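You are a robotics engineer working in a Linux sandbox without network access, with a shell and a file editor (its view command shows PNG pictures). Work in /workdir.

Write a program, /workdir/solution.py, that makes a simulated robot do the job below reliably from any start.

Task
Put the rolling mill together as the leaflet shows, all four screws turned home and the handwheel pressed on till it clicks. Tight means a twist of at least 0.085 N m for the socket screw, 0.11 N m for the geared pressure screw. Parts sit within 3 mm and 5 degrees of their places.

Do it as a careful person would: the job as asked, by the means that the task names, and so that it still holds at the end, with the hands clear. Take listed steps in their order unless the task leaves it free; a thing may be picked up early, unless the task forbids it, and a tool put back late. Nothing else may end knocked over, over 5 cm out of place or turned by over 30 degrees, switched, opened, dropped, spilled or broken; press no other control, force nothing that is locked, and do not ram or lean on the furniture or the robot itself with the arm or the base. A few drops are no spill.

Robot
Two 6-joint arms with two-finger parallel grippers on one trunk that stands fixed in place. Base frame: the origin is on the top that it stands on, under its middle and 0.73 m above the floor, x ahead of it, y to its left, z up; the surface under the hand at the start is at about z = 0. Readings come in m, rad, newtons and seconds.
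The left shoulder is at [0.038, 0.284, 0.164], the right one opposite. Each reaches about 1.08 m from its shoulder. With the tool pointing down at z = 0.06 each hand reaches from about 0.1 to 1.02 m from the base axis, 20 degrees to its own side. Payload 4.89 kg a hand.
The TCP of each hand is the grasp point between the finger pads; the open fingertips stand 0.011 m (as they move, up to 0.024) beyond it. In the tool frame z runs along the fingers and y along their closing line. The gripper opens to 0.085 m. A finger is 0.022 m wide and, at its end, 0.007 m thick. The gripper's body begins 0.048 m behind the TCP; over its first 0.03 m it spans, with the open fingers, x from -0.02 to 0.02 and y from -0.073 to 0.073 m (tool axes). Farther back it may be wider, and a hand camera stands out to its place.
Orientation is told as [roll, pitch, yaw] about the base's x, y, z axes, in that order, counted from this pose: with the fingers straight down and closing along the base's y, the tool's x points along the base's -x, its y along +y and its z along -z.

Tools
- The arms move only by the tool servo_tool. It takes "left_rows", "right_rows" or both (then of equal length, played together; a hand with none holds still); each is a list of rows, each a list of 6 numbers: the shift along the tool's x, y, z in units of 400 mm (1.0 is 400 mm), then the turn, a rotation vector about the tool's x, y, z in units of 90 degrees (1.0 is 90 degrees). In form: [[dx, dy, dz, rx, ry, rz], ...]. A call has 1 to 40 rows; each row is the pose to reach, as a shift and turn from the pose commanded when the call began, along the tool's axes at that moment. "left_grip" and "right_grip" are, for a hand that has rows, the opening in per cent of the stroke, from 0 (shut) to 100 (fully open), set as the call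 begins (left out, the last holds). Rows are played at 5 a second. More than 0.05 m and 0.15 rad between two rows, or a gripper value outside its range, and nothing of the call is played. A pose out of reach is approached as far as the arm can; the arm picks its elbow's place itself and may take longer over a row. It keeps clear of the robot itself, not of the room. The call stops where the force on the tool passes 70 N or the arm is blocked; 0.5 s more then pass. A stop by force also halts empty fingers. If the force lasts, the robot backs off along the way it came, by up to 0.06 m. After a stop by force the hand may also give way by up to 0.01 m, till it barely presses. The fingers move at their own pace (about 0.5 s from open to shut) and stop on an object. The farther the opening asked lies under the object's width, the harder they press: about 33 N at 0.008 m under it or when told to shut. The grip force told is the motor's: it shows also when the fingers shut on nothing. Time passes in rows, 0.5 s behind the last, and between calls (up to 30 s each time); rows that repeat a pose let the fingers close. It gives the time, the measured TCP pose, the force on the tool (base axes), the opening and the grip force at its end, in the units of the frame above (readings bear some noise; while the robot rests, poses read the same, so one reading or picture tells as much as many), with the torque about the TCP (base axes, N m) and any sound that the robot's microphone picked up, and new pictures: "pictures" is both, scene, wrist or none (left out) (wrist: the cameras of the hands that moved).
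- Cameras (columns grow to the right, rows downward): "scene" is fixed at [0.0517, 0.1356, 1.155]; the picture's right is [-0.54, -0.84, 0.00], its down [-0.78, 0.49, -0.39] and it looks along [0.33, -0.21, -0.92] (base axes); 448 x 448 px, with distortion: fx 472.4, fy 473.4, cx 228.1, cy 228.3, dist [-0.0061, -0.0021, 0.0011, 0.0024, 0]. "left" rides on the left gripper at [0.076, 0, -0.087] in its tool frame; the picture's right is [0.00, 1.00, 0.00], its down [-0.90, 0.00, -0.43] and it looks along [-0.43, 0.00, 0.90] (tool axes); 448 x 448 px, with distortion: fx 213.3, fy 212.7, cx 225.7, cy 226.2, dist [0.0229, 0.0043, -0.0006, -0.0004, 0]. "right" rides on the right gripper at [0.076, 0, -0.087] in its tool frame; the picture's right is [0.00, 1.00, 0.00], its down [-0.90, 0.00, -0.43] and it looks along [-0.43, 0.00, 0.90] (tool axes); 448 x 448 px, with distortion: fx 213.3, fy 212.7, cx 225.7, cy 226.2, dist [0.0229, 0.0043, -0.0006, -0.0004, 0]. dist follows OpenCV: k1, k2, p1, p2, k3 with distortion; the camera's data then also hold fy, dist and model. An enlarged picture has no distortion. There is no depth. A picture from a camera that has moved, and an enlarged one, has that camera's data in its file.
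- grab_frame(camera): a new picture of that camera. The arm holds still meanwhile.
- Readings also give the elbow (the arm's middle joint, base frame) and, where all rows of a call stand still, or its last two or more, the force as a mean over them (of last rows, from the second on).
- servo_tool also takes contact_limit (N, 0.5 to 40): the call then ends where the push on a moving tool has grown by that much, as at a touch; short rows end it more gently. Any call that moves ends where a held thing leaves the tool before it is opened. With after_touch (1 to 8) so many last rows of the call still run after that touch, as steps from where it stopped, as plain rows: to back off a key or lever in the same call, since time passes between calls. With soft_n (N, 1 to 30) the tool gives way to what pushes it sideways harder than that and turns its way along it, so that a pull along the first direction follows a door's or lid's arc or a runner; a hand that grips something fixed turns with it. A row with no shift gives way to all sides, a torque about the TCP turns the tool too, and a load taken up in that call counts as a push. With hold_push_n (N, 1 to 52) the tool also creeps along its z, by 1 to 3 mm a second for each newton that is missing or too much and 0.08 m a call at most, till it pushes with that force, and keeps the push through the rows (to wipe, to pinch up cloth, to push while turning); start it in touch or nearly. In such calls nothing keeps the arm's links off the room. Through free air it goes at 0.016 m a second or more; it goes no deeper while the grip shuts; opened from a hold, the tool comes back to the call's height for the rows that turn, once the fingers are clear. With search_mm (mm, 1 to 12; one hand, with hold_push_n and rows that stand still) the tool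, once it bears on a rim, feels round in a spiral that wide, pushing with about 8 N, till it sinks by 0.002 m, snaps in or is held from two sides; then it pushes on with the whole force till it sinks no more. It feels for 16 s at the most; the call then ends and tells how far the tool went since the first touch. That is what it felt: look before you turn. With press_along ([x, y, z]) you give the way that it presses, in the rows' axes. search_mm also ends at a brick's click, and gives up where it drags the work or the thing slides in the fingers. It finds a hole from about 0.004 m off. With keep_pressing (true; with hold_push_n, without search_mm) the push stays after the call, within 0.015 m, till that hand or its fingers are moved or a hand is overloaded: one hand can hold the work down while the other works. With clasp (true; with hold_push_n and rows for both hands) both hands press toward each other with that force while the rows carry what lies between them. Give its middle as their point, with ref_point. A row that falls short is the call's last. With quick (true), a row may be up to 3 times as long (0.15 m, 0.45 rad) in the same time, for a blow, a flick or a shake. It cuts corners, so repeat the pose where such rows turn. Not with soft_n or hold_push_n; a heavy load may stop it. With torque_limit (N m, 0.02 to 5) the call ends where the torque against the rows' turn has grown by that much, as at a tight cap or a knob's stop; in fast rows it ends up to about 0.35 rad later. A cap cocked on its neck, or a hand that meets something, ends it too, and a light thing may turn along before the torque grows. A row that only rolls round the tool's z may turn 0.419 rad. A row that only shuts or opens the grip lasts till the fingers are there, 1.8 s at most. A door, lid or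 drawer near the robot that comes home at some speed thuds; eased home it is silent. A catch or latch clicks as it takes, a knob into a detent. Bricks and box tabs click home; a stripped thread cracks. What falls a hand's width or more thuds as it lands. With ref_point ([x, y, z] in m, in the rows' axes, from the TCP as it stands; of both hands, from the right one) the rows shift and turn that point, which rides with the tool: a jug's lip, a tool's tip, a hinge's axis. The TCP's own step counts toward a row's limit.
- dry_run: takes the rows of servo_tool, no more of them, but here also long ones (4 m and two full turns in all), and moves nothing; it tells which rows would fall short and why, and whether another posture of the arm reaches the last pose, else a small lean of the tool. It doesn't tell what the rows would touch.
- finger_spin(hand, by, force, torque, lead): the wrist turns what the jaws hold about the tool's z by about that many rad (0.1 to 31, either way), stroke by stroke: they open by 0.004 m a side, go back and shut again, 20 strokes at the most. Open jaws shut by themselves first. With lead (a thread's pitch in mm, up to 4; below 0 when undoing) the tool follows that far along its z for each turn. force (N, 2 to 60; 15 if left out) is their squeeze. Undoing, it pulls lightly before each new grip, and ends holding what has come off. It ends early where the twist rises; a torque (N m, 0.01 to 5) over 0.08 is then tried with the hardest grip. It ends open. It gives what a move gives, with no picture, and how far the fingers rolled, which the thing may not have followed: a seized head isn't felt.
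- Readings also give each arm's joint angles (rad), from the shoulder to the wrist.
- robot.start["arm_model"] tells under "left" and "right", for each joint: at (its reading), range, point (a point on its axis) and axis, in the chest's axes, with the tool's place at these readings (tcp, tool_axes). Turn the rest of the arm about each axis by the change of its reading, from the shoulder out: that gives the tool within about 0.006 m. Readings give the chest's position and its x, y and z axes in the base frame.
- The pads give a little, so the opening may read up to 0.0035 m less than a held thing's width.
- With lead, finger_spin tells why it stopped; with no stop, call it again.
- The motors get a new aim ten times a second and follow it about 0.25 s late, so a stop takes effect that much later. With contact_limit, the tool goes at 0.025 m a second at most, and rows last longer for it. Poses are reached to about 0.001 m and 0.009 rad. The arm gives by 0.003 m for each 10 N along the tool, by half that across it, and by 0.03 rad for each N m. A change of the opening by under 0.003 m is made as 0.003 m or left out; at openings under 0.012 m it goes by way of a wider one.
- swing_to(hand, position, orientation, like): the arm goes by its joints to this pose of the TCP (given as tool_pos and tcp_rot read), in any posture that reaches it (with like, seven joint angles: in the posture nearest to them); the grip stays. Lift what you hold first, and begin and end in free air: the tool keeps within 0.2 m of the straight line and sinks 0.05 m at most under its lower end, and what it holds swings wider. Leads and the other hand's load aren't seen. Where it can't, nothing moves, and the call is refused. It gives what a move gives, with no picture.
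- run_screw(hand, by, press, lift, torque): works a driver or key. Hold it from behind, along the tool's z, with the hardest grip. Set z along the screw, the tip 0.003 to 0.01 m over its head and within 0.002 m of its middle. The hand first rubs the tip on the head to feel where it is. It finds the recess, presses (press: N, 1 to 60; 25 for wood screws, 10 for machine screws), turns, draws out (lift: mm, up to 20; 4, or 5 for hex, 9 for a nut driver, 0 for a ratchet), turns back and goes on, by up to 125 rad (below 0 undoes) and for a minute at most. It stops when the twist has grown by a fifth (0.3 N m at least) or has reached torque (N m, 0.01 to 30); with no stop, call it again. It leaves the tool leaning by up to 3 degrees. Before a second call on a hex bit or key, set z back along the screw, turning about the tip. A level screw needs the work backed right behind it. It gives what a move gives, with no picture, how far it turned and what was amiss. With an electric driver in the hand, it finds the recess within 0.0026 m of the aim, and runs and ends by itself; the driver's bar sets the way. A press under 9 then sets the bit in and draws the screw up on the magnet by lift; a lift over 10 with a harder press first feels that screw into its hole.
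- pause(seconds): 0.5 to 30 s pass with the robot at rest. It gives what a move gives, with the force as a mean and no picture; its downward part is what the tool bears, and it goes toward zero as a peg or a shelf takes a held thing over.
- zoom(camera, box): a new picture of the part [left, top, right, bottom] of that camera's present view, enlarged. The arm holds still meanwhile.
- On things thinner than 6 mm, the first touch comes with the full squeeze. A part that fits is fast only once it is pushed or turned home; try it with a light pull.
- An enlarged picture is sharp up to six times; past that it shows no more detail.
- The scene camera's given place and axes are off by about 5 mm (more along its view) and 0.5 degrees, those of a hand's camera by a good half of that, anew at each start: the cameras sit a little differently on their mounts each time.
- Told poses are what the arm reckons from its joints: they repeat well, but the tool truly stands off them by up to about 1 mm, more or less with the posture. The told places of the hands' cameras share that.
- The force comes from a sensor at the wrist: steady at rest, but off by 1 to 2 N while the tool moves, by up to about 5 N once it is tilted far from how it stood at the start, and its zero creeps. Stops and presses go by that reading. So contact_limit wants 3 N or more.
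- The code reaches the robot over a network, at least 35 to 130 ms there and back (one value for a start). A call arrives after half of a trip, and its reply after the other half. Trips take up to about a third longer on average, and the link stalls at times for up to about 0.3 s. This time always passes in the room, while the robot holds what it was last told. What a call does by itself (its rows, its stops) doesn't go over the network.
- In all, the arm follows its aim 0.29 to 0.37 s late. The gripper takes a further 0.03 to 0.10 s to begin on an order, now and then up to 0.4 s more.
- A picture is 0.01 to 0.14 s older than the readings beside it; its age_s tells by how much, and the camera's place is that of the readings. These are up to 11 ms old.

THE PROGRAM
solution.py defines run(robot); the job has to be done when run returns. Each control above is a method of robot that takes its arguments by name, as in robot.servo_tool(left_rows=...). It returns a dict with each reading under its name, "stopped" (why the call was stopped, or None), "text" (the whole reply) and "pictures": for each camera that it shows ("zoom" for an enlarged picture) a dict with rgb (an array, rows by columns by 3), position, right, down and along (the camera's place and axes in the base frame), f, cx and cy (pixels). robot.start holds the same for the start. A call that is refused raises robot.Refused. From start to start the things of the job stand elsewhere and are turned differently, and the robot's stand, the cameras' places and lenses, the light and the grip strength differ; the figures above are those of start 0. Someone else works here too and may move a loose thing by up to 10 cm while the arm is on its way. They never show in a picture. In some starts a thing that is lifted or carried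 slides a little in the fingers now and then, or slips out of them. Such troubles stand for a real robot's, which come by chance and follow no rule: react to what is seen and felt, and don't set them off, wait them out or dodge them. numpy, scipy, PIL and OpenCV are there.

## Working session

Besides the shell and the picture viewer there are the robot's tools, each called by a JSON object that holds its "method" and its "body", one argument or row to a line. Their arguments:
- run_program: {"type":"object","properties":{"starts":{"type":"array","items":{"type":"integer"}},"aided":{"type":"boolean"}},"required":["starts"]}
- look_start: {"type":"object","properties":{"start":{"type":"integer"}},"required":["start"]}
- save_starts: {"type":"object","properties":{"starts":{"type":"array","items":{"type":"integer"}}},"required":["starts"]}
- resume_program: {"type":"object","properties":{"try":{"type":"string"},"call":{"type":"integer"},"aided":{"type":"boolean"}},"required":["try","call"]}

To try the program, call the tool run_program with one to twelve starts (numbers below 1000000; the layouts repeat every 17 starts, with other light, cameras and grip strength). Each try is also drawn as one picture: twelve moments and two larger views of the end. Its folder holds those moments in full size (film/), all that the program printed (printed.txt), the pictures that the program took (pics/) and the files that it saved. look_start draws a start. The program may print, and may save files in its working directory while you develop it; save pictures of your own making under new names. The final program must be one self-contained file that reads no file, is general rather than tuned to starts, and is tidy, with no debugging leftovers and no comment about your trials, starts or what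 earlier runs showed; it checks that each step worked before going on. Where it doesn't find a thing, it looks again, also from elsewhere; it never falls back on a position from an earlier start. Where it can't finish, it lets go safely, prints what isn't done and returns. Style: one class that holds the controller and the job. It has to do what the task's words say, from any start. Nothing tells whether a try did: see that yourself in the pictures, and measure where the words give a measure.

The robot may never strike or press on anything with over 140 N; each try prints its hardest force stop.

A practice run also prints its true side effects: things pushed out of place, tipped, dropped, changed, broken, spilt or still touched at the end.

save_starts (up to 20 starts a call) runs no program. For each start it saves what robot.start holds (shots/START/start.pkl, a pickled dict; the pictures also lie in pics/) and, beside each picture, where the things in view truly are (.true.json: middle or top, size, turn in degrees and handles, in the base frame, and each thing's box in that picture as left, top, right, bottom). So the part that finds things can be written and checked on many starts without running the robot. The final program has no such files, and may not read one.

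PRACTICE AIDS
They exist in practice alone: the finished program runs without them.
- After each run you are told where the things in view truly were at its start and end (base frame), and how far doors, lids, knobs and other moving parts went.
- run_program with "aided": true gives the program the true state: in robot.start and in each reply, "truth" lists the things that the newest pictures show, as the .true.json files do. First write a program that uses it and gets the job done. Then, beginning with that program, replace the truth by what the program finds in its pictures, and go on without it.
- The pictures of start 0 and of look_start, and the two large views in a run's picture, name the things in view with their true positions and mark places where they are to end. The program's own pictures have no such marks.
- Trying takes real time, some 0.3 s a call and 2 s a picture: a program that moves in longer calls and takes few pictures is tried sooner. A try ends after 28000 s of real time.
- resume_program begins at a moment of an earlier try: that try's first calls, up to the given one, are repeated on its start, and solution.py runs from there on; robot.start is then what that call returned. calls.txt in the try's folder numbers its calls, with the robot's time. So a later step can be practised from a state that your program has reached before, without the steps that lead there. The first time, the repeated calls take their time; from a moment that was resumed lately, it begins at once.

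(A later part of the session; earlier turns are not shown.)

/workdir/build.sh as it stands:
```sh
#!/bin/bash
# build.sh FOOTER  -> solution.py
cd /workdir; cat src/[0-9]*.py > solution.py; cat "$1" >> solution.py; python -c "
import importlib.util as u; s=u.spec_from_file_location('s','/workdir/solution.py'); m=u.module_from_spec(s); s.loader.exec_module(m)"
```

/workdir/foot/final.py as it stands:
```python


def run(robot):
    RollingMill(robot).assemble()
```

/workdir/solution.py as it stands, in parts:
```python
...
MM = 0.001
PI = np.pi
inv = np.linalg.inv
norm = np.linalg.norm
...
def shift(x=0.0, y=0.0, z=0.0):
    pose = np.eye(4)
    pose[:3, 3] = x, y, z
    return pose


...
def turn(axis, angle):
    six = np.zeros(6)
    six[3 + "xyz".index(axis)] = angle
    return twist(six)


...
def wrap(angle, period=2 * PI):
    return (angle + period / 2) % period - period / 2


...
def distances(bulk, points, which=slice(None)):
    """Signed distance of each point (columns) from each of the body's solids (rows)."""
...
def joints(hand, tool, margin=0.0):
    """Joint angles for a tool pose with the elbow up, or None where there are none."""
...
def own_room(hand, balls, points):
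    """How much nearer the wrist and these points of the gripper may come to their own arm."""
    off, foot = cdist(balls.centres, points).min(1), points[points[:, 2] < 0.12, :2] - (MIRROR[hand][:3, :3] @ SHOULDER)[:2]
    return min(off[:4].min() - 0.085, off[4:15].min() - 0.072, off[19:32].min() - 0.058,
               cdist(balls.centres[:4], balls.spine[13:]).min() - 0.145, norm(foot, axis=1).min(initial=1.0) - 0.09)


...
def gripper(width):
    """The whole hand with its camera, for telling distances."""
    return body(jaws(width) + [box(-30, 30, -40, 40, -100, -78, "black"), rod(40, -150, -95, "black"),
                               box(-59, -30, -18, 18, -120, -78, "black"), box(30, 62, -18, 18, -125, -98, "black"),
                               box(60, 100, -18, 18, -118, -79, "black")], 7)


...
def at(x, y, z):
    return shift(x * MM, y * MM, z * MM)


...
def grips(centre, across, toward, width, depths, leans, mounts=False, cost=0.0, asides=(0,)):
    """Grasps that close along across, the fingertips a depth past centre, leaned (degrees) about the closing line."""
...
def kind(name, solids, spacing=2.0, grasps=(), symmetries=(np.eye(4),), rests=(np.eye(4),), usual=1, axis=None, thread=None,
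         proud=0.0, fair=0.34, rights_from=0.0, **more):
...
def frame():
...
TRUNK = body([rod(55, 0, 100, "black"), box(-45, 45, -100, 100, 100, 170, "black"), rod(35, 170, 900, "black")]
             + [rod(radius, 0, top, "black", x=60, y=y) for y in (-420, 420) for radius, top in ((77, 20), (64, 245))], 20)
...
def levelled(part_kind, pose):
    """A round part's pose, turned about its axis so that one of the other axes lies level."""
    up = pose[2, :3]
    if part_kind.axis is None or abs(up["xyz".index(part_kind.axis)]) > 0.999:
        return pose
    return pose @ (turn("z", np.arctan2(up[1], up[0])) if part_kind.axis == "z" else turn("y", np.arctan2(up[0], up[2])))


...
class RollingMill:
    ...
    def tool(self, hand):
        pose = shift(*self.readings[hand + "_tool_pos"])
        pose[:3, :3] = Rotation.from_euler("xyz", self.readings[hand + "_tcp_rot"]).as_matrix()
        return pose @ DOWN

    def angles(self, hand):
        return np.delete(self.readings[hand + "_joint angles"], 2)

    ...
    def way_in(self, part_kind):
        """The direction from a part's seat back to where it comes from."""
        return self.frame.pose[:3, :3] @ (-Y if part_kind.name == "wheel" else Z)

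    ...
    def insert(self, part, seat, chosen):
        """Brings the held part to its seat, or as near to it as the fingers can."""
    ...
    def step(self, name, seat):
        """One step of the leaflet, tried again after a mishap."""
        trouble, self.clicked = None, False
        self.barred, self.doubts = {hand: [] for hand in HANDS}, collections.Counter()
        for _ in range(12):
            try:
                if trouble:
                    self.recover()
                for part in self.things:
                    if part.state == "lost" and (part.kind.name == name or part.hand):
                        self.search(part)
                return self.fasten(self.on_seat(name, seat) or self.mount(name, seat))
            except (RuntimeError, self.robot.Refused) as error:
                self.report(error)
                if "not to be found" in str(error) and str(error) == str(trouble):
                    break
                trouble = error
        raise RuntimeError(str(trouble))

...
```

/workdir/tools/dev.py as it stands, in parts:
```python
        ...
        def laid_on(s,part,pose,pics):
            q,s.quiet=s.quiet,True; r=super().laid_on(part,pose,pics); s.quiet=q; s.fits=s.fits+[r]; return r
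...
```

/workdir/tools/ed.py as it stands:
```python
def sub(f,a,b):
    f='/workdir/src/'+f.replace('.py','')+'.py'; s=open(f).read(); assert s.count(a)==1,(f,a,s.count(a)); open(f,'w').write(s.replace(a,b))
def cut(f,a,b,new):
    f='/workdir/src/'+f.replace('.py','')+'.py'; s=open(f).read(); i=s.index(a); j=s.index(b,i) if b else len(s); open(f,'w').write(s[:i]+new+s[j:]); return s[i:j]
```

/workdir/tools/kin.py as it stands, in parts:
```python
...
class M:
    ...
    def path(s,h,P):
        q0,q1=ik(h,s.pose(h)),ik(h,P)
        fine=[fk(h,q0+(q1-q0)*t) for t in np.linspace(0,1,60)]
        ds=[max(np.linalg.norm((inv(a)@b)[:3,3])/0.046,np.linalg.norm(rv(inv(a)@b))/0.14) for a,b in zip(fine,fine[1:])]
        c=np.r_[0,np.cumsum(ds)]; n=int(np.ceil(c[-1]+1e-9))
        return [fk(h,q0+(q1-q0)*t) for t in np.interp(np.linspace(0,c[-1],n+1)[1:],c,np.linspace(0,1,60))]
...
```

```bash
cd /workdir && cat src/70_handle.py src/75_drive.py
```

```text
    # ------------------------------------------------------------ choosing a grasp

    def room_along(self, world, hand, path, width):
        """The least clearance at these poses, up to 8 mm; once it is too little, the rest is not looked at."""
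        room = 0.008
        for tool in path:
            if room > 0.8 * MM:
                room = min(room, self.clearance(world, hand, tool, width, enough=0.008))
        return room

    def pickings(self, world, hand, part_kind, pose, grasp):
        """The best way to take a part at this pose with this grasp, or None."""
        now, pose, options = joints(hand, self.tool(hand)), levelled(part_kind, pose), []
        for symmetry in part_kind.symmetries:
            tool = pose @ symmetry @ grasp.pose
            over_table = tool[2, 2] < -0.3 and (gripper(grasp.width).points @ tool[2, :3]).min() + tool[2, 3] > self.table + 0.9 * MM
            q = joints(hand, tool, 0.1) if over_table else None
            if q is not None and joints(hand, tool @ shift(z=-STAND_OFF), 0.1) is not None:
                cost = grasp.cost + 3 * (1 + tool[2, 2]) + 0.1 * np.abs(q - now).max() + 4 * max(0.0, q[2] - 2.45)
                options.append((cost, tool))
        best = None
        for cost, tool in sorted(options, key=lambda o: o[0]):
            if best and best.cost <= cost:
                break
            if any(apart(tool, bad) < 0.02 for bad in self.barred[hand]):
                continue
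            shut = self.clearance(world, hand, tool, grasp.width, enough=0.008)
            path = [tool @ shift(z=-d) for d in (0.0, 0.015, 0.04, 0.07, STAND_OFF)] + [shift(z=0.04) @ tool]
            for spare in (20, 12, 7):
                opening = min(grasp.width + spare, 85)
                room = min(shut, self.room_along(world, hand, path, opening)) if shut > 0.8 * MM else shut
                total = cost + 0.03 * (20 - spare) + 3 * (1 - room / 0.008) ** 2
                if room > 0.8 * MM and (not best or total < best.cost):
                    best = Record(cost=total, hand=hand, grasp=grasp, tool=tool, opening=opening, put=None)
                if room > 0.006:
                    break
        return best

    def placings(self, world, hand, part_kind, seat, grasp):
        """The best way to bring a part held with this grasp to its seat, or None."""
        best, way = None, self.way_in(part_kind)
        for symmetry in part_kind.symmetries:
            tool = self.frame.pose @ seat @ symmetry @ grasp.pose
            q = joints(hand, tool, 0.15)
            if tool[2, 2] > -0.2 or q is None:
                continue
            cost = 2 * (1 + tool[2, 2]) - tool[2, 0] + 0.05 * abs(q[5]) + 0.3 * abs(q[4] - PI / 2) \
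                + 0.3 * max(0.0, q[3] - 2.5) + 4 * max(0.0, q[2] - 2.45)
            if best and best.cost <= cost:
                continue
            short, opening = self.lowest(world, hand, tool, way, grasp.width, part_kind), grasp.width + 7
            if short is None:
                continue
            path = [shift(*way * d * MM) @ tool for d in np.linspace(short, part_kind.free + 15, 5)]
            path += [path[-1] @ shift(z=-0.05)] + [path[0] @ shift(z=-d) for d in (0.03, 0.07) if part_kind.name == "wheel"]
            room = self.room_along(world, hand, path[1:], opening)
            cost += 0.05 * short + (1 - room / 0.008) ** 2
            if room > 1.2 * MM and (not best or cost < best.cost):
                best = Record(cost=cost, tool=tool, short=short)
        return best

    def lowest(self, world, hand, tool, way, width, part_kind):
        """How many mm short of the seat the hand has to stop to keep clear of the mill, or None."""
        first = part_kind.proud if part_kind.thread else 0.0
        for short in np.arange(first, max(first, part_kind.drop) + 0.1, 1.0):
            pose = shift(*way * short * MM) @ tool
            if all(self.clearance(world, hand, pose, w, enough=0.003) > 1.5 * MM for w in (width, width + 7)):
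                return short
        return None

    def way_in(self, part_kind):
        """The direction from a part's seat back to where it comes from."""
        return self.frame.pose[:3, :3] @ (-Y if part_kind.name == "wheel" else Z)

    def plan(self, part, seat, hands=HANDS, pose=None):
        """The best hand and grasp that take the part straight to its seat, or None."""
        world, best = self.scenery(part), None
        for hand, grasp in itertools.product(hands, [g for g in part.kind.grasps if g.mounts]):
            pick = self.pickings(world, hand, part.kind, part.pose if pose is None else pose, grasp)
            if pick and (not best or pick.cost < best.cost):
                pick.place = self.placings(world, hand, part.kind, seat, grasp)
                if pick.place:
                    pick.cost += pick.place.cost + self.reluctance(hand)
                    best = pick if not best or pick.cost < best.cost else best
        return best

    def detour(self, part, seat, hands=HANDS, pose=None, below=9):
        """The best hand and grasp that set the part down on a free place from where it can be brought on, or None."""
        world, part_kind, spots = self.scenery(part), part.kind, self.free_spots(part)
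        in_vain = set()
        for station in (station for station in stations(part_kind.name) if station.level < below):
            picks, options = [], []
            for hold, hand in itertools.product(station.holds, hands):
                if len(picks) == 8 or (id(hold.grasp), hand) in in_vain:
                    continue
                if pick := self.pickings(world, hand, part_kind, part.pose if pose is None else pose, hold.grasp):
                    pick.cost += hold.cost - hold.grasp.cost + self.reluctance(hand)
                    pick.offset = hold.offset
                    picks.append(pick)
                else:
                    in_vain.add((id(hold.grasp), hand))
            picks.sort(key=lambda pick: pick.cost)
            for (rank, spot), yaw in itertools.product(enumerate(spots), np.arange(8) * PI / 4):
                there = turn("z", yaw) @ station.rest
                there = shift(*spot - apply(there, part_kind.centre) * [1, 1, 0]) @ there
                for pick in picks:
                    if put := self.pickings(world, pick.hand, part_kind, there @ pick.offset, pick.grasp):
                        options.append((pick.cost + put.cost + 0.3 * rank, there, pick, put))
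                        break
            for _, there, pick, pick.put in sorted(options, key=lambda o: o[0])[:16 if pose is None else 4]:
                if seat is None or (self.detour(part, seat, HANDS, there, station.level) if station.level
                                    else self.plan(part, seat, pose=there)):
                    return pick
        return None

    def choose(self, part, seat, hand=None):
        """How to take the part: straight to its seat if it has one and that can be done, by preference with this hand."""
        hands = [[hand], [OTHER[hand]]] if hand else [HANDS]
        ways = (way(part, seat, some) for way in (self.plan, self.detour)[seat is None:] for some in hands)
        return next(filter(None, ways), None)

    def free_spots(self, part, count=3):
        """Places on the bare table near the frame with room all round, the best first."""
        grid = np.array([(x, y, self.table) for x in np.arange(0.2, 0.62, 0.02)
                         for y in self.frame.pose[1, 3] + np.arange(-0.36, 0.37, 0.02)])
        world = self.scenery(part)
        room = np.min([distances(world, grid + h * Z).min(0) - spread for h, spread in ((0, 0), (0.12, 0.03))]
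                      + [[cv2.pointPolygonTest(np.float32(self.outline), spot[:2], True) for spot in grid]], axis=0)
        merit = np.minimum(room - part.kind.radius, 0.06) - 0.05 * norm(grid - self.frame.pose[:3, 3], axis=1)
        spots = []
        for spot in grid[np.argsort(-merit)][:150]:
            if all(norm(spot - s) > 0.07 for s in spots):
                spots.append(spot)
        return spots[:count]

    # ------------------------------------------------------------ taking and putting

    def take(self, part, seat):
        """Looks at the part from close by and grips it for its way to the seat; returns how, or None."""
        pics, chosen = [], self.choose(part, seat)
        for _ in range(10):
            hand = chosen.hand if chosen else pics[0].hand if pics else self.hand_for(middle(part))
            self.use(hand)
            pics = [pic for pic in pics if pic.hand == hand]
            over = [chosen.tool @ shift(z=-STAND_OFF)] if chosen else []
            if len(pics) > 1 and (not chosen or apart(self.tool(hand), over[0]) < 0.04):
                break
            if chosen and abs(self.width(hand) - chosen.opening) > 3:
                self.fingers(hand, chosen.opening)
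            self.look_round(hand, part, pics, over)
            if chosen:
                if not self.travel(hand, chosen.tool @ shift(z=-STAND_OFF), [chosen.tool, shift(z=0.04) @ chosen.tool]):
                    self.barred[hand].append(chosen.tool)
                    chosen = self.choose(part, seat, hand)
                    continue
                pics.append(self.close_up(hand, part))
            if not self.examine(hand, part, pics):
                part.state = "lost"
                self.doubts[hand] += 1
                raise RuntimeError(f"the {part.kind.name} is not where it was")
            chosen = self.choose(part, seat, hand)
        else:
            chosen = None
        if chosen:
            self.grip(part, chosen)
        return chosen

    def reach_round(self, part, chosen):
        """Lowers the open fingers round the part, stepping aside where they touch a neighbour; tells whether they got there."""
        hand, tool, world = chosen.hand, chosen.tool, self.scenery(part)
        self.glide(hand, tool @ shift(z=-0.06))
        for _ in range(3):
            if self.glide(hand, tool @ shift(z=-0.004), 6):
                self.glide(hand, tool, 6, 0.002)
                return True
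            self.glide(hand, self.aims[hand] @ shift(z=-0.004))
            step = max((at(*1.2 * way) for way in (X, -X, Y, -Y)),
                       key=lambda s: self.clearance(world, hand, tool @ s @ shift(z=-0.007), chosen.opening, enough=0.006))
            tool = tool @ step
            self.glide(hand, self.aims[hand] @ step, 6)
        return False

    def feel_ground(self, hand, tool, room):
        """Touches what should lie so far under the fingertips and comes back as high over it; returns the shift."""
        correction = np.eye(4)
        if room < 0.005:
            if not self.glide(hand, shift(z=-room - 0.004) @ tool, 3, 0.001):
                correction = shift(z=np.clip(self.tool(hand)[2, 3] + room - tool[2, 3], -3 * MM, MM))
            self.glide(hand, correction @ tool)
        return correction

    def grip(self, part, chosen):
        hand, tool, width = chosen.hand, chosen.tool, chosen.grasp.width
        if abs(self.width(hand) - chosen.opening) > 3:
            self.fingers(hand, chosen.opening)
        arrived, small = self.reach_round(part, chosen), part.kind.radius < 0.02
        free = self.force(hand)
        if arrived and small:
            low = [tip for tip in apply(tool, gripper(chosen.opening).points) if tip[2] < self.table + 0.012]
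            correction = self.feel_ground(hand, tool, min((tip[2] - self.support(tip) for tip in low), default=1.0))
            tool, part.pose = correction @ tool, correction @ part.pose
        if arrived:
            self.fingers(hand, 0)
        # A small part may swing round as the fingers shut, which does no harm if it is only to be set down again.
        least = 3 if small and chosen.put else max(width - 4.5, 3)
        trouble = f"the fingers missed the {part.kind.name}"
        if arrived and least < self.width(hand) < width + 3:
            part.hand, slip, low = hand, untwist(inv(self.tool(hand)) @ tool) * [1, 0, 1, 0, 1, 0], self.aims[hand]
            self.held = Record(hand=hand, part=part, grasp=chosen.grasp, width=self.width(hand), nominal=inv(tool) @ part.pose,
                               grip=twist(slip) @ inv(tool) @ part.pose, taken=chosen)
            if self.glide(hand, shift(z=0.04) @ low, 24, 0.01) or norm(self.force(hand) - free) < 16:
                return
            self.glide(hand, low)
            self.held, trouble = None, f"the {part.kind.name} is stuck"
        self.fingers(hand, chosen.opening)
        self.glide(hand, self.tool(hand) @ shift(z=-STAND_OFF))
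        self.barred[hand].append(tool)
        raise RuntimeError(trouble)

    def let_go(self, width):
        hand, self.held = self.held.hand, None
        self.fingers(hand, width)

    def put_down(self, put):
        """Sets the held part down, with the tool where it would be to take it from there."""
        hand, part = self.held.hand, self.held.part
        tool = put.tool @ self.held.nominal @ inv(self.held.grip)
        if not self.travel(hand, shift(z=0.04) @ tool, [tool]):
            raise RuntimeError(f"no way to put the {part.kind.name} down")
        if self.glide(hand, shift(z=0.003) @ tool, 5):
            self.glide(hand, shift(z=-0.002) @ tool, 3, 0.001)
        part.pose = put.tool @ self.held.nominal
        self.let_go(put.opening)
        self.glide(hand, self.aims[hand] @ shift(z=-0.06), stride=0.01)

    def ways_out(self, part):
        """Shifts along the table that bring a hemmed-in part further into the open, the best first."""
        world, centre, spot = self.scenery(part), middle(part), self.free_spots(part, 1)[0]
        column = [[*centre[:2], self.support(centre) + height] for height in (0.025, 0.07, 0.13)]

        def openness(move):
            room = np.minimum(distances(world, column + move).min(0), self.wall - centre[0] - move[0])
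            return np.minimum(room, [0.025, 0.06, 0.09]).sum() - 0.15 * norm(centre + move - spot) - 0.05 * norm(move)

        def free(move):
            return gap(gather([(part.kind.bulk, shift(*move + 0.002 * Z) @ part.pose)]), world, 0.002)

        moves = [apply(turn("z", angle), length * X) for angle in np.arange(16) * PI / 8 for length in (0.02, 0.04, 0.07)]
        least = min(free(0 * X), MM) - 0.6 * MM
        return [move for move in sorted(moves, key=openness, reverse=True) if openness(move) > openness(0 * X)
                and all(free(move * share) > least for share in np.linspace(0.1, 1, 7))]

    def touchings(self, hand, part):
        """Poses in which the shut fingertips lie on top of the part with a level edge, the most upright first."""
        world, bulk, found = self.scenery(part), gather([(part.kind.bulk, part.pose)]), []
        spread = (bulk.points - middle(part)) * [1, 1, 0]
        lengthwise = np.linalg.svd(spread, full_matrices=False)[2][0]
        tilts = [np.eye(4)] + [turn(axis, angle) for angle in (0.35, -0.35, 0.7, -0.7, 1.0, -1.0) for axis in "xy"]
        for tilt, yaw, share in itertools.product(tilts, np.arange(12) * PI / 6, (0, 0.6, -0.6)):
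            tool = turn("z", yaw) @ DOWN @ tilt
            points = apply(tool, gripper(0).points)
            edge = points[points[:, 2] < points[:, 2].min() + 0.1 * MM].mean(0)
            target = middle(part) + share * (spread @ lengthwise).max() * lengthwise
            tool = shift(*[*target[:2], bulk.points[:, 2].max() + MM] - edge) @ tool
            if joints(hand, tool, 0.15) is None or any(apart(tool, bad) < 0.02 for bad in self.barred[hand]):
                continue
            for _ in range(3):
                tool = shift(z=-gap(gather([(gripper(0), tool)]), bulk, 0.02)) @ tool
            room = self.room_along(world, hand, [tool, shift(z=0.01) @ tool] + [tool @ shift(z=-d) for d in (0.04, STAND_OFF)], 0)
            if room > 2 * MM and gap(gather([(gripper(0), tool)]), bulk, 0.02) < MM:
                found.append((2 * (1 + tool[2, 2]) + 0.5 * abs(share) + 2 * (1 - room / 0.008) ** 2, tool))
        return [tool for _, tool in sorted(found, key=lambda f: f[0])]

    def slide_out(self, part):
        """Drags a part that the fingers can't get round into the open with their tips; tells whether they could."""
        world, moves, first = self.scenery(part), self.ways_out(part), self.hand_for(middle(part))
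        for hand in (first, OTHER[first]) if moves else ():
            self.use(hand)
            for move, tool in itertools.product(moves[:12], self.touchings(hand, part)[:12]):
                over, path = shift(z=0.006) @ tool, [shift(*move * share) @ tool for share in (0.3, 0.6, 1.0)]
                if self.room_along(world, hand, path + [path[-1] @ shift(z=-0.05)], 0) < 2 * MM:
                    continue
                self.fingers(hand, 0)
                if self.travel(hand, over @ shift(z=-0.06), [over, path[-1]]):
                    self.barred[hand].append(tool)
                    touches = not (self.glide(hand, over, 4) and self.glide(hand, shift(z=-0.004) @ tool, 3, 0.001))
                    if touches and apart(self.tool(hand), tool) < 0.007:
                        self.glide(hand, shift(z=-1.5 * MM) @ self.aims[hand])
                        start = self.aims[hand]
                        self.glide(hand, shift(*move) @ start, 12, 0.004)
                        part.pose = shift(*(self.aims[hand] - start)[:3, 3] * [1, 1, 0]) @ part.pose
                    self.glide(hand, shift(z=0.006) @ self.aims[hand] @ shift(z=-0.05))
                    return True
        return False

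    def dab(self, hand, above, inside):
        """Dabs the held part at its opening, a little further aside each time; the shift at which it went in, or None."""
        way = (above - inside)[:3, 3] / norm((above - inside)[:3, 3])
        forward = cross(above[:3, 1], way)
        forward = forward / norm(forward) if norm(forward) > 0.3 else above[:3, 0]
        for along, across in DABS:
            aside = shift(*forward * along + cross(way, forward) * across)
            if not self.glide(hand, aside @ above, 6):
                break
            if self.glide(hand, aside @ inside, 4, 0.001):
                return aside
            self.glide(hand, aside @ above)
        return None

    def insert(self, part, seat, chosen):
        """Brings the held part to its seat, or as near to it as the fingers can."""
        hand, part_kind = chosen.hand, part.kind
        way = self.way_in(part_kind)
        place = self.placings(self.scenery(), hand, part_kind, seat, chosen.grasp)
        if place is None:
            raise RuntimeError(f"no room at the seat of the {part_kind.name}")
        part.seat = inv(self.frame.pose) @ place.tool @ self.held.nominal

        def tool_at(distance):
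            return shift(*way * distance * MM) @ self.frame.pose @ part.seat @ inv(self.held.grip)

        def left():
            return (self.tool(hand) - tool_at(place.short))[:3, 3] @ way / MM

        if not self.travel(hand, tool_at(part_kind.free + 15), [tool_at(place.short)]):
            raise RuntimeError(f"no way to the seat of the {part_kind.name}")
        for _ in range(3):
            self.aim(hand)
            if self.clearance(self.scenery(), hand, tool_at(place.short), self.held.width + 7, enough=0.003) < 0:
                raise RuntimeError(f"the {part_kind.name} has slid too far in the fingers")
            self.glide(hand, tool_at(part_kind.free + 8), 10)
            aside = self.dab(hand, tool_at(part_kind.entry + 2.5), tool_at(part_kind.entry - 5))
            if aside is not None and self.glide(hand, aside @ tool_at(place.short + min(3, left())), 8):
                touches = place.short == 0 or part_kind.drop == 0
                self.glide(hand, shift(*-way * (left() + 2.5 * touches) * MM) @ self.aims[hand], 5, 0.001)
            if left() < 2.5:
                return
            self.glide(hand, shift(*way * (part_kind.free + 15 - place.short - left()) * MM) @ self.aims[hand], 20)
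        raise RuntimeError(f"the {part_kind.name} does not go in")
    # ------------------------------------------------------------ turning screws

    def stroke_range(self, hand, tool, width, screw):
        """The pose that begins the longest clear turn of the hand about the tool's z, and how long that is."""
        world, step, best = self.scenery(screw), 0.2, (0.0, None)
        poses = [tool @ turn("z", k * step) for k in range(64)]
        wrists = [joints(hand, pose, 0.25) for pose in poses]
        clear = [q is not None and self.clearance(world, hand, pose, width, enough=0.002) > 0.8 * MM
                 for pose, q in zip(poses[:32], wrists)]
        for first in range(32):
            last = first
            while clear[first] and last - first < 25 and clear[(last + 1) % 32] and wrists[last + 1] is not None \
                    and abs(wrists[last + 1][5] - wrists[last][5]) < 2 * step:
                last += 1
            best = max(best, ((last - first) * step, poses[first]), key=lambda b: b[0])
        return best[1], best[0]

    def roll(self, hand, angle, step, start=None, **options):
        """Turns the hand about the tool's z; tells whether it got through without a stop."""
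        count, start = int(abs(angle) / step) + 1, self.aims[hand] if start is None else start
        return self.play(hand, [start @ turn("z", angle * k / count) for k in range(count + 1)], **options)

    def height_over_seat(self, hand, part):
        """How many mm short of its seat a picture shows the part, and how well it shows it at all."""
        self.use(hand)
        pic = self.snap(hand, middle(part), max(0.05, part.kind.radius + 0.01))
        self.set_frame(self.match(self.frame, [pic], [0.001, 0.001, 0.001, 0, 0, 0], (6, 3))[0])
        way, pic = self.way_in(part.kind), self.portrait(hand, part, 0.008)
        along = inv(part.pose)[:3, :3] @ way
        starts = [shift(*along * d * MM) @ spin for d in (0, 4, 9) for spin in phases(part.kind)]
        sigma = 0.0004 + 0.003 * np.abs(way)
        pose, score = self.match(part, [pic], [*sigma, 0.01, 0.01, 0.03], (12, 6, 3), starts=starts)
        if part.kind.thread and score < SURE:
            leaning, better = self.match(part, [pic], [0.001, 0.001, 0.003, 0.06, 0.06, 0.03], (24, 12, 6, 3), starts=starts)
            pose, score = (leaning, better) if better > score + 0.08 else (pose, score)
        return (apply(pose, part.kind.centre) - middle(part)) @ way / MM, score

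    def stands_within(self, part, most):
        """Whether the part is seen at most so many mm short of its seat; in doubt it is looked at from more sides."""
        tools = []
        for _ in range(3):
            if tools:
                self.side_view(part.hand, part, tools)
            height, score = self.height_over_seat(part.hand, part)
            if height < most and score > part.kind.fair:
                return True
            tools.append(self.tool(part.hand))
        return False

    def drive(self, part):
        """Turns a screw that stands in its hole home with the fingers, stroke by stroke; tells whether it got tight."""
        thread = part.kind.thread
        opening, aside = thread.width + 6, np.zeros(3)

        def over(height):
            point = apply(self.frame.pose @ part.seat, [0, 0, (thread.tips + fingertip(thread.width) + height) * MM])
            return upright(*point + aside)

        ranges = {hand: self.stroke_range(hand, over(0), opening, part) for hand in HANDS}
        hand = part.hand = max(HANDS, key=lambda h: ranges[h][1] + 1.5 * (h == part.hand))
        begin, span = ranges[hand]
        if span < 1:
            raise RuntimeError(f"no room to turn the {part.kind.name}")
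        turned = inv(over(0)) @ begin
        self.use(hand)
        self.fingers(hand, opening)
        if not self.travel(hand, over(35) @ turned, [begin]):
            raise RuntimeError(f"no way to the {part.kind.name}")
        to_go = 2 * PI * np.clip(self.height_over_seat(hand, part)[0], 0, part.kind.proud + 2) / thread.pitch
        if not self.glide(hand, over(1.5) @ turned, 5):
            self.glide(hand, over(35) @ turned)
            raise RuntimeError(f"the fingers don't get round the {part.kind.name}")
        aside += self.feel_ground(hand, over(0) @ turned, (thread.tips - thread.floor) * MM)[:3, 3]
        angle, binds, tight = 0.0, False, False
        while not tight and to_go > -25:
            self.roll(hand, -angle, 0.4, over(1.2 * (to_go > 14)) @ turned @ turn("z", angle))
            free, slack = self.force(hand), self.readings[hand + "_torque"][2]
            self.fingers(hand, 0)
            if abs(self.width(hand) - thread.width) > 3:
                to_go = -np.inf
            elif binds:
                tight, binds = self.tighten(hand, thread, slack, span), False
            else:
                through = self.roll(hand, span, 0.4 if to_go > span + 4 else 0.2, over(0) @ turned, torque_limit=0.1)
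                binds = not through or self.readings[hand + "_torque"][2] > slack + 0.06
                # The screw draws the hand toward its axis.
                aside += through * (0.08 * MM * (self.force(hand) - free) * [1, 1, 0]).clip(-0.5 * MM, 0.5 * MM)
            angle = (heading(begin) - heading(self.aims[hand]) + 0.5) % (2 * PI) - 0.5
            to_go -= max(angle, 1.0)
            binds &= to_go < 7
            self.fingers(hand, opening)
        self.glide(hand, shift(z=0.045) @ self.aims[hand])
        return tight

    def tighten(self, hand, thread, slack, span):
        """Turns a screw that has begun to bind on in small steps; tells whether it came to hold against the twist it needs."""
        def holds():
            return self.readings[hand + "_torque"][2] - slack > thread.twist

        for _ in range(min(int((span - thread.beyond) / 0.1), 10)):
            self.roll(hand, 0.1, 0.05)
            if holds():
                self.roll(hand, thread.beyond, 0.05)
                if holds():
                    return True
        return False

    def press_wheel(self, wheel):
        """Pushes the handwheel's hub along its shaft with the fingertips, one on either side of the shaft."""
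        world, way = self.scenery(wheel), self.way_in(wheel.kind)
        for hand, lean, roll in itertools.product((wheel.hand, *HANDS), (0.8, 0.6, 0.45), (PI / 2, -PI / 2)):
            tool = self.frame.pose @ turn("x", lean) @ turn("z", roll) @ DOWN
            upper_edge = tool[:3, :3] @ [11 * np.sign(tool[2, 0]), 0, fingertip(14)]
            tool[:3, 3] = wheel.pose[:3, 3] + (6 * way - upper_edge) * MM
            start = shift(*way * 0.03) @ tool
            if min(self.clearance(world, hand, shift(*way * d) @ tool, 14) for d in (0.007, 0.03)) > 3 * MM:
                self.use(hand)
                self.fingers(hand, 14)
                if self.travel(hand, start, [tool]):
                    self.glide(hand, shift(*-way * 0.003) @ tool, 4)
                    self.glide(hand, shift(*-way * 0.018) @ tool, 38, 0.001)
                    self.glide(hand, start)
                    wheel.hand = hand
                    return
        raise RuntimeError("no way to press the wheel")
```

```bash
cd /workdir && awk -F'[][ ]' '$2>=683 && $2<=775' runs/041_start76/log.txt | grep -vE " glide |call servo_tool right \{'contact_limit': 4\}" | cut -c1-210 | head -70; awk -F'[][ ]' '$2>=776 && $2<=845' runs/041_start76/log.txt | grep -E "match|aim" | cut -c1-200
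```

```text
[683 t963 r1673]  call servo_tool left {'left_grip': 0.0} w45.1 g37 F [-0.9 -0.7  3.7] T [ 0.16 -0.01  0.  ] {}
[684 t964 r1676]  call servo_tool left {'contact_limit': 24} w0.0 g29 F [ 0.1 -1.   0.7] T [ 0.16  0.02 -0.01] {'stopped': 'stopped in row 4 (left hand): the held thing left the tool; the commanded pose is now 
[684 t964 r1676] TROUBLE the geared screw slipped out
[685 t966 r1678] SEARCH geared screw [487.34  23.25  50.82] true off [ 12.66  -7.25 -36.82]
[688 t972 r1684]  travel left [380. 600. 450.] True err [ 0.1  -0.4  -0.5   0.11 -0.4  -0.11]
[691 t980 r1696]  travel right [500.   -76.75 450.  ] True err [ 0.9  -0.55 -0.8   0.29 -0.23  0.  ]
[692 t982 r1698]  call servo_tool right {'right_grip': 100.0} w85.1 g0 F [ 0.3 -0.6  0.8] T [0.05 0.08 0.03] {}
[700 t986 r1710]  travel right [ 380. -600.  450.] True err [-0.4   0.3   0.7  -0.17 -0.11 -0.  ]
[702 t989 r1715]  travel left [500.   123.25 450.  ] True err [ 0.3  -0.45  0.6  -0.29  0.23 -0.11]
[703 t990 r1717]  call servo_tool left {'left_grip': 100.0} w85.1 g0 F [ 0.2 -0.7  0.4] T [0.1  0.05 0.  ] {}
[709 t990 r1726] find geared screw [(0.53, 498, 16, 16), (0.3, 519, 4, 16), (0.19, 488, 23, 51)]
[711 t996 r1731]  travel left [565.4   16.06 137.14] True err [ 0.6  -0.06  1.01 -0.1   0.29 -0.11]
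[714 t998 r1734]  travel left [485.17  16.06 153.73] True err [0.44 1.04 0.25 0.2  0.17 0.15]
[715 t998 r1736] examined geared screw True [497.07  16.81  15.75] up [-0.84 -0.01  0.54] true off [ 2.93 -0.81 -1.75] 0.57/211(2) 0.57/211(2) 0.57/210(2) 0.55/160(341)
[716 t1004 r1744]  call servo_tool right {'right_grip': 76.47058823529412} w65.3 g0 F [ 0.2 -0.5  0.6] T [0.03 0.06 0.02] {}
[719 t1010 r1751]  travel left [380. 600. 450.] True err [-0.3  -0.2  -0.3  -0.11 -0.11 -0.11]
[722 t1015 r1757]  travel right [520.58 -23.91 146.25] True err [-0.24 -0.24  0.57  0.02 -0.11  0.02]
[725 t1018 r1761]  travel right [501.92  13.87 139.22] True err [ 0.4  -0.72 -0.66 -0.01 -0.14  0.16]
[726 t1018 r1764] examined geared screw True [499.61  15.74  15.85] up [-0.8   0.24  0.54] true off [ 0.39  0.26 -1.85] 0.59/237(2) 0.59/237(2) 0.59/237(7) 0.59/237(12)
[726 t1018 r1765] grip geared screw right cost 2.57 open 65 tool z [ 0.04 -0.03 -1.  ] at [508.91  10.05  39.45]
[730 t1027 r1775]  call servo_tool right {'right_grip': 0.0} w45.1 g36 F [ 0.2 -0.6  0.7] T [-0.01 -0.02  0.03] {}
[734 t1036 r1790]  travel right [389.68 -25.94 196.88] True err [ 0.15  0.19  0.43  0.14 -0.21  0.12]
[735 t1036 r1792]  match geared screw 1 score 0.15 at [377.75 -33.13 175.79] moved [ 0.62 -0.3  -0.59  0.06 -2.32 -0.06]
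[735 t1036 r1793]  match geared screw 1 score 0.37 at [372.3  -33.29 170.71] moved [-1.34  2.33  6.1  -0.03  2.74 -6.85]
[736 t1036 r1795]  match bridged frame 1 score 0.64 at [378.39 -64.62  83.5 ] moved [ 0.17  0.34 -0.11  0.    0.   -0.01]
[772 t1078 r1858]  match geared screw 1 score 0.38 at [378.54 -30.45 174.59] moved [-0.37 -0.03  0.9   0.17  1.43 -0.  ]
[772 t1078 r1860]  match geared screw 1 score 0.39 at [378.52 -31.27 174.21] moved [-0.53 -0.71  1.47  0.43  2.32  1.6 ]
[773 t1078 r1863]  match bridged frame 1 score 0.61 at [378.42 -64.62  83.28] moved [ 0.2   0.34 -0.33  0.   -0.   -0.03]
[809 t1120 r1933]  match geared screw 1 score 0.39 at [379.03 -30.3  174.33] moved [-0.15 -0.05  0.07  0.14 -0.32  0.  ]
[809 t1120 r1934]  match geared screw 1 score 0.40 at [378.84 -31.24 173.83] moved [-0.29 -0.76  0.88  0.36  1.13  1.64]
[810 t1120 r1937]  match bridged frame 1 score 0.62 at [378.36 -64.83  83.37] moved [ 0.14  0.13 -0.25  0.   -0.    0.03]
```

```bash
cd /workdir && rm -rf /tmp/src_041 && cp -r src /tmp/src_041 && python - <<'E'
import sys; sys.path.insert(0,'tools')
from ed import sub
import re
def rw(n,f):
    p=f'/workdir/src/{n}.py'; s=open(p).read(); open(p,'w').write(f(s))
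rw('10_geom', lambda s: '"""Puts the rolling mill together: finds its parts in pictures by their edges and fits them in the leaflet\'s order."""\n\n'+s)
rw('40_posing', lambda s: s.rstrip('\n')+'\n\n\n')
for n in ('50_control','60_look','62_close','65_survey','70_handle','75_drive'):
    rw(n, lambda s: s.rstrip('\n')+'\n\n')
sub('80_job', '''        except (RuntimeError, self.robot.Refused) as error:
            print(f"Stopped:''', '''        except Exception as error:
            print(f"Stopped:''')
sub('70_handle', "now, pose, options = joints(hand, self.tool(hand)), levelled(part_kind, pose), []", "now, pose, options = self.angles(hand), levelled(part_kind, pose), []")
E
./build.sh foot/final.py && python -m pyflakes solution.py 2>&1 | head; python - <<'E'
import re
s=open('/workdir/solution.py').read()
print(max(len(l) for l in s.splitlines()), sum(len(l)>130 for l in s.splitlines()))
for m in re.finditer(r'\n\n\n\n', s): print('4 newlines at', s[:m.start()].count('\n'))
L=s.splitlines()
for i,l in enumerate(L):
    if l.lstrip().startswith('# ----'): print(i, repr(L[i-2][:20]), repr(L[i-1][:20]), l.strip()[-40:])
# unused top-level names
import ast
t=ast.parse(s)
names=[n.name for n in ast.walk(t) if isinstance(n,ast.FunctionDef)]
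names+=[x.id for n in t.body if isinstance(n,ast.Assign) for tt in n.targets for x in ast.walk(tt) if isinstance(x,ast.Name)]
for n in names:
    if len(re.findall(r'\b'+n+r'\b',s))<2: print('unused',n)
E
grep -n "joint angles" -r tools/*.py | head -5
```

```text
python3.13: No module named pyflakes
143 10
20 '' '' ---------------------------------- poses
66 '' '' ------------------- solids (sizes in mm)
173 '' '' ------------------------------ distances
226 '' '' ------------------------------- pictures
366 '' '' ------------------------------- the arms
516 '' ''  the mill and what stands around it (mm)
814 '' '' ------------ finding things in a picture
1040 '' '' --------------- telling how a thing lies
1162 '' '' ------------- the controller and the job
1193 '        self.barred,' '' --------------------------------- moving
1356 '            self.tra' '' -------------------------------- looking
1446 '        self.set_fra' '' -------- looking closely at a loose part
1578 '        return min(H' '' ------------------------- finding things
1764 '        raise Runtim' '' ----------------------- choosing a grasp
1899 '        return spots' '' --------------------- taking and putting
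2104 '        raise Runtim' '' ------------------------- turning screws
2230 '        raise Runtim' '' -------------------------------- the job
unused wrap
unused __init__
tools/kin.py:38:def q_of(st,h): return np.delete(np.array(st[h+'_joint angles']),2)
tools/mock.py:9:            r[h+'_tool_pos']=s.pose[h][:3,3]; r[h+'_tcp_rot']=Rotation.from_matrix((s.pose[h]@DOWN)[:3,:3]).as_euler('xyz'); r[h+'_width']=s.w[h]*MM; r[h+'_ft_force']=[0,0,0]; r[h+'_torque']=[0,0,0]; q=joints(h,s.pose[h]); r[h+'_joint angles']=np.insert(q,2,0)
```

```bash
cd /workdir && grep -n "wrap(" tools/*.py foot/*.py | head -5; awk 'length>130 {print FILENAME": "FNR": "$0}' src/*.py; python - <<'E'
import importlib.util as u, numpy as np
s=u.spec_from_file_location('s','/workdir/solution.py'); m=u.module_from_spec(s); s.loader.exec_module(m)
from scipy.spatial.transform import Rotation
p=m.shift(0.6608,-0.3829,0.309); p[:3,:3]=Rotation.from_euler('xyz',[0.002,0,-0.005]).as_matrix(); print(m.joints('right',p@m.DOWN))
E
```

```text
src/15_pictures.py: 99:     overlap = (1 - norm(way, axis=1) / marks.step) * (np.abs((way * normal).sum(1)) < 1.5) * (marks.normal[b] * normal).sum(1) ** 2
src/30_parts.py: 122:             grasps += grips(along * Z, Y, -X, 10, depths, [side * lean - 6], cost=lean / 20 + abs(middle_held - 22) / 15, asides=[10.5 * side])
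src/30_parts.py: 141:                 entry=17, free=17, drop=0, proud=8.0, thread=Record(pitch=1.25, width=45, tips=32, floor=17, twist=0.16, beyond=0.0))
src/30_parts.py: 150:         grasps += grips(5 * Z, across, -Z, 45, [3], [0], cost=1.0) + grips(5 * Z, across, -Z, 45, [-2], [-30, -15, 15, 30], cost=1.5)
src/35_finding.py: 24:     raw = dict(position=eye, right=X, down=-Y, along=-Z, f=650.0, cx=-low[0], cy=high[1], rgb=np.zeros((*size[::-1], 3), np.uint8))
src/50_control.py: 114:         arm = min(arm, 3 * own_room(hand, balls, hand_alone[::3]), 3 * (distances(TRUNK, balls.centres[4:15], slice(3)).min() - 0.035))
src/60_look.py: 82:             slides = [at(*-axes[2] * [1, 0, 1] * way) @ turn("y", angle) for way in (0, 5, 10, 15, 20) for angle in (0, -0.2, 0.2, -0.4, 0.4)]
src/60_look.py: 83:             starts = [inv(part.pose) @ pads @ slide @ inv(pads) @ part.pose for slide in slides + [turn("z", k / 8) for k in (-2, -1, 1, 2)]]
src/65_survey.py: 165:             fits.append(self.laid_on(part, shift(*self.way_in(part.kind) * part.kind.proud * MM) @ self.frame.pose @ part.seat, pics))
src/70_handle.py: 16:             over_table = tool[2, 2] < -0.3 and (gripper(grasp.width).points @ tool[2, :3]).min() + tool[2, 3] > self.table + 0.9 * MM
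[-0.1636346   0.22722327  1.4126191   1.63952643  1.56882144 -0.15863491]
```

```bash
cd /workdir && python - <<'E'
import sys; sys.path.insert(0,'tools')
from ed import sub
sub('10_geom','''def wrap(angle, period=2 * PI):
    return (angle + period / 2) % period - period / 2


''','')
sub('15_pictures','''    overlap = (1 - norm(way, axis=1) / marks.step) * (np.abs((way * normal).sum(1)) < 1.5) * (marks.normal[b] * normal).sum(1) ** 2
''','''    in_line = (np.abs((way * normal).sum(1)) < 1.5) * (marks.normal[b] * normal).sum(1) ** 2
    overlap = (1 - norm(way, axis=1) / marks.step) * in_line
''')
sub('30_parts','''            grasps += grips(along * Z, Y, -X, 10, depths, [side * lean - 6], cost=lean / 20 + abs(middle_held - 22) / 15, asides=[10.5 * side])
''','''            cost = lean / 20 + abs(middle_held - 22) / 15
            grasps += grips(along * Z, Y, -X, 10, depths, [side * lean - 6], cost=cost, asides=[10.5 * side])
''')
sub('30_parts','''2, "z",
                entry=17, free=17, drop=0, proud=8.0, thread=''','''2, "z", entry=17, free=17, drop=0, proud=8.0,
                thread=''')
sub('30_parts','''cost=1.0) + grips(5 * Z, across, -Z, 45, [-2]''','''cost=1.0)
        grasps += grips(5 * Z, across, -Z, 45, [-2]''')
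sub('35_finding','''cx=-low[0], cy=high[1], rgb=''','''cx=-low[0], cy=high[1],
               rgb=''')
sub('50_control','''        arm = min(arm, 3 * own_room(hand, balls, hand_alone[::3]), 3 * (distances(TRUNK, balls.centres[4:15], slice(3)).min() - 0.035))
''','''        from_trunk = distances(TRUNK, balls.centres[4:15], slice(3)).min() - 0.035
        arm = min(arm, 3 * own_room(hand, balls, hand_alone[::3]), 3 * from_trunk)
''')
sub('60_look','''            slides = [at(*-axes[2] * [1, 0, 1] * way) @ turn("y", angle) for way in (0, 5, 10, 15, 20) for angle in (0, -0.2, 0.2, -0.4, 0.4)]
            starts = [inv(part.pose) @ pads @ slide @ inv(pads) @ part.pose for slide in slides + [turn("z", k / 8) for k in (-2, -1, 1, 2)]]
''','''            slides = [at(*-axes[2] * [1, 0, 1] * way) @ turn("y", angle)
                      for way in (0, 5, 10, 15, 20) for angle in (0, -0.2, 0.2, -0.4, 0.4)]
            slides += [turn("z", k / 8) for k in (-2, -1, 1, 2)]
            starts = [inv(part.pose) @ pads @ slide @ inv(pads) @ part.pose for slide in slides]
''')
sub('65_survey','''            fits.append(self.laid_on(part, shift(*self.way_in(part.kind) * part.kind.proud * MM) @ self.frame.pose @ part.seat, pics))
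''','''            at_seat = shift(*self.way_in(part.kind) * part.kind.proud * MM) @ self.frame.pose @ part.seat
            fits.append(self.laid_on(part, at_seat, pics))
''')
sub('70_handle','''            over_table = tool[2, 2] < -0.3 and (gripper(grasp.width).points @ tool[2, :3]).min() + tool[2, 3] > self.table + 0.9 * MM
''','''            over_table = tool[2, 2] < -0.3 \\
                and (gripper(grasp.width).points @ tool[2, :3]).min() + tool[2, 3] > self.table + 0.9 * MM
''')
E
./build.sh foot/final.py && awk 'length>130' solution.py | wc -l; grep -n "wrap" solution.py tools/dev.py | head; cat tools/mock2.sh; grep -c "" solution.py; md5sum solution.py
```

```text
0
export OMP_NUM_THREADS=1 OPENBLAS_NUM_THREADS=1 OPENCV_FOR_THREADS_NUM=1; A=(); B=(); i=0
for k in "$@"; do if ((i++%2)); then B+=($k); else A+=($k); fi; done
python /workdir/tools/mock.py ${A[@]} > /tmp/o1 2>&1 & python /workdir/tools/mock.py ${B[@]} > /tmp/o2 2>&1; wait; cat /tmp/o1 /tmp/o2 | sort -n -s
2375
e9a36430c7fdd45d7fb847d9c1bda8c1  solution.py
```

```bash
cd /workdir && timeout 400 bash tools/mock2.sh 2 6 | cut -c1-200 | tail -8
```

```text
2 44s t680 L6.9 bea:l bea:l lon:l sad:l sad:l*l sho:l blo:l blo:l gua:l bri:l soc:l soc:l*l gea:l gea:l tee:r whe:r
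6 31s t820 L9.5 bea:l bea:l*r*r lon:l sad:l sad:r sho:l blo:l blo:r*r gua:r bri:r*(91,17)r soc:r soc:l*l gea:r gea:r tee:r whe:r
```

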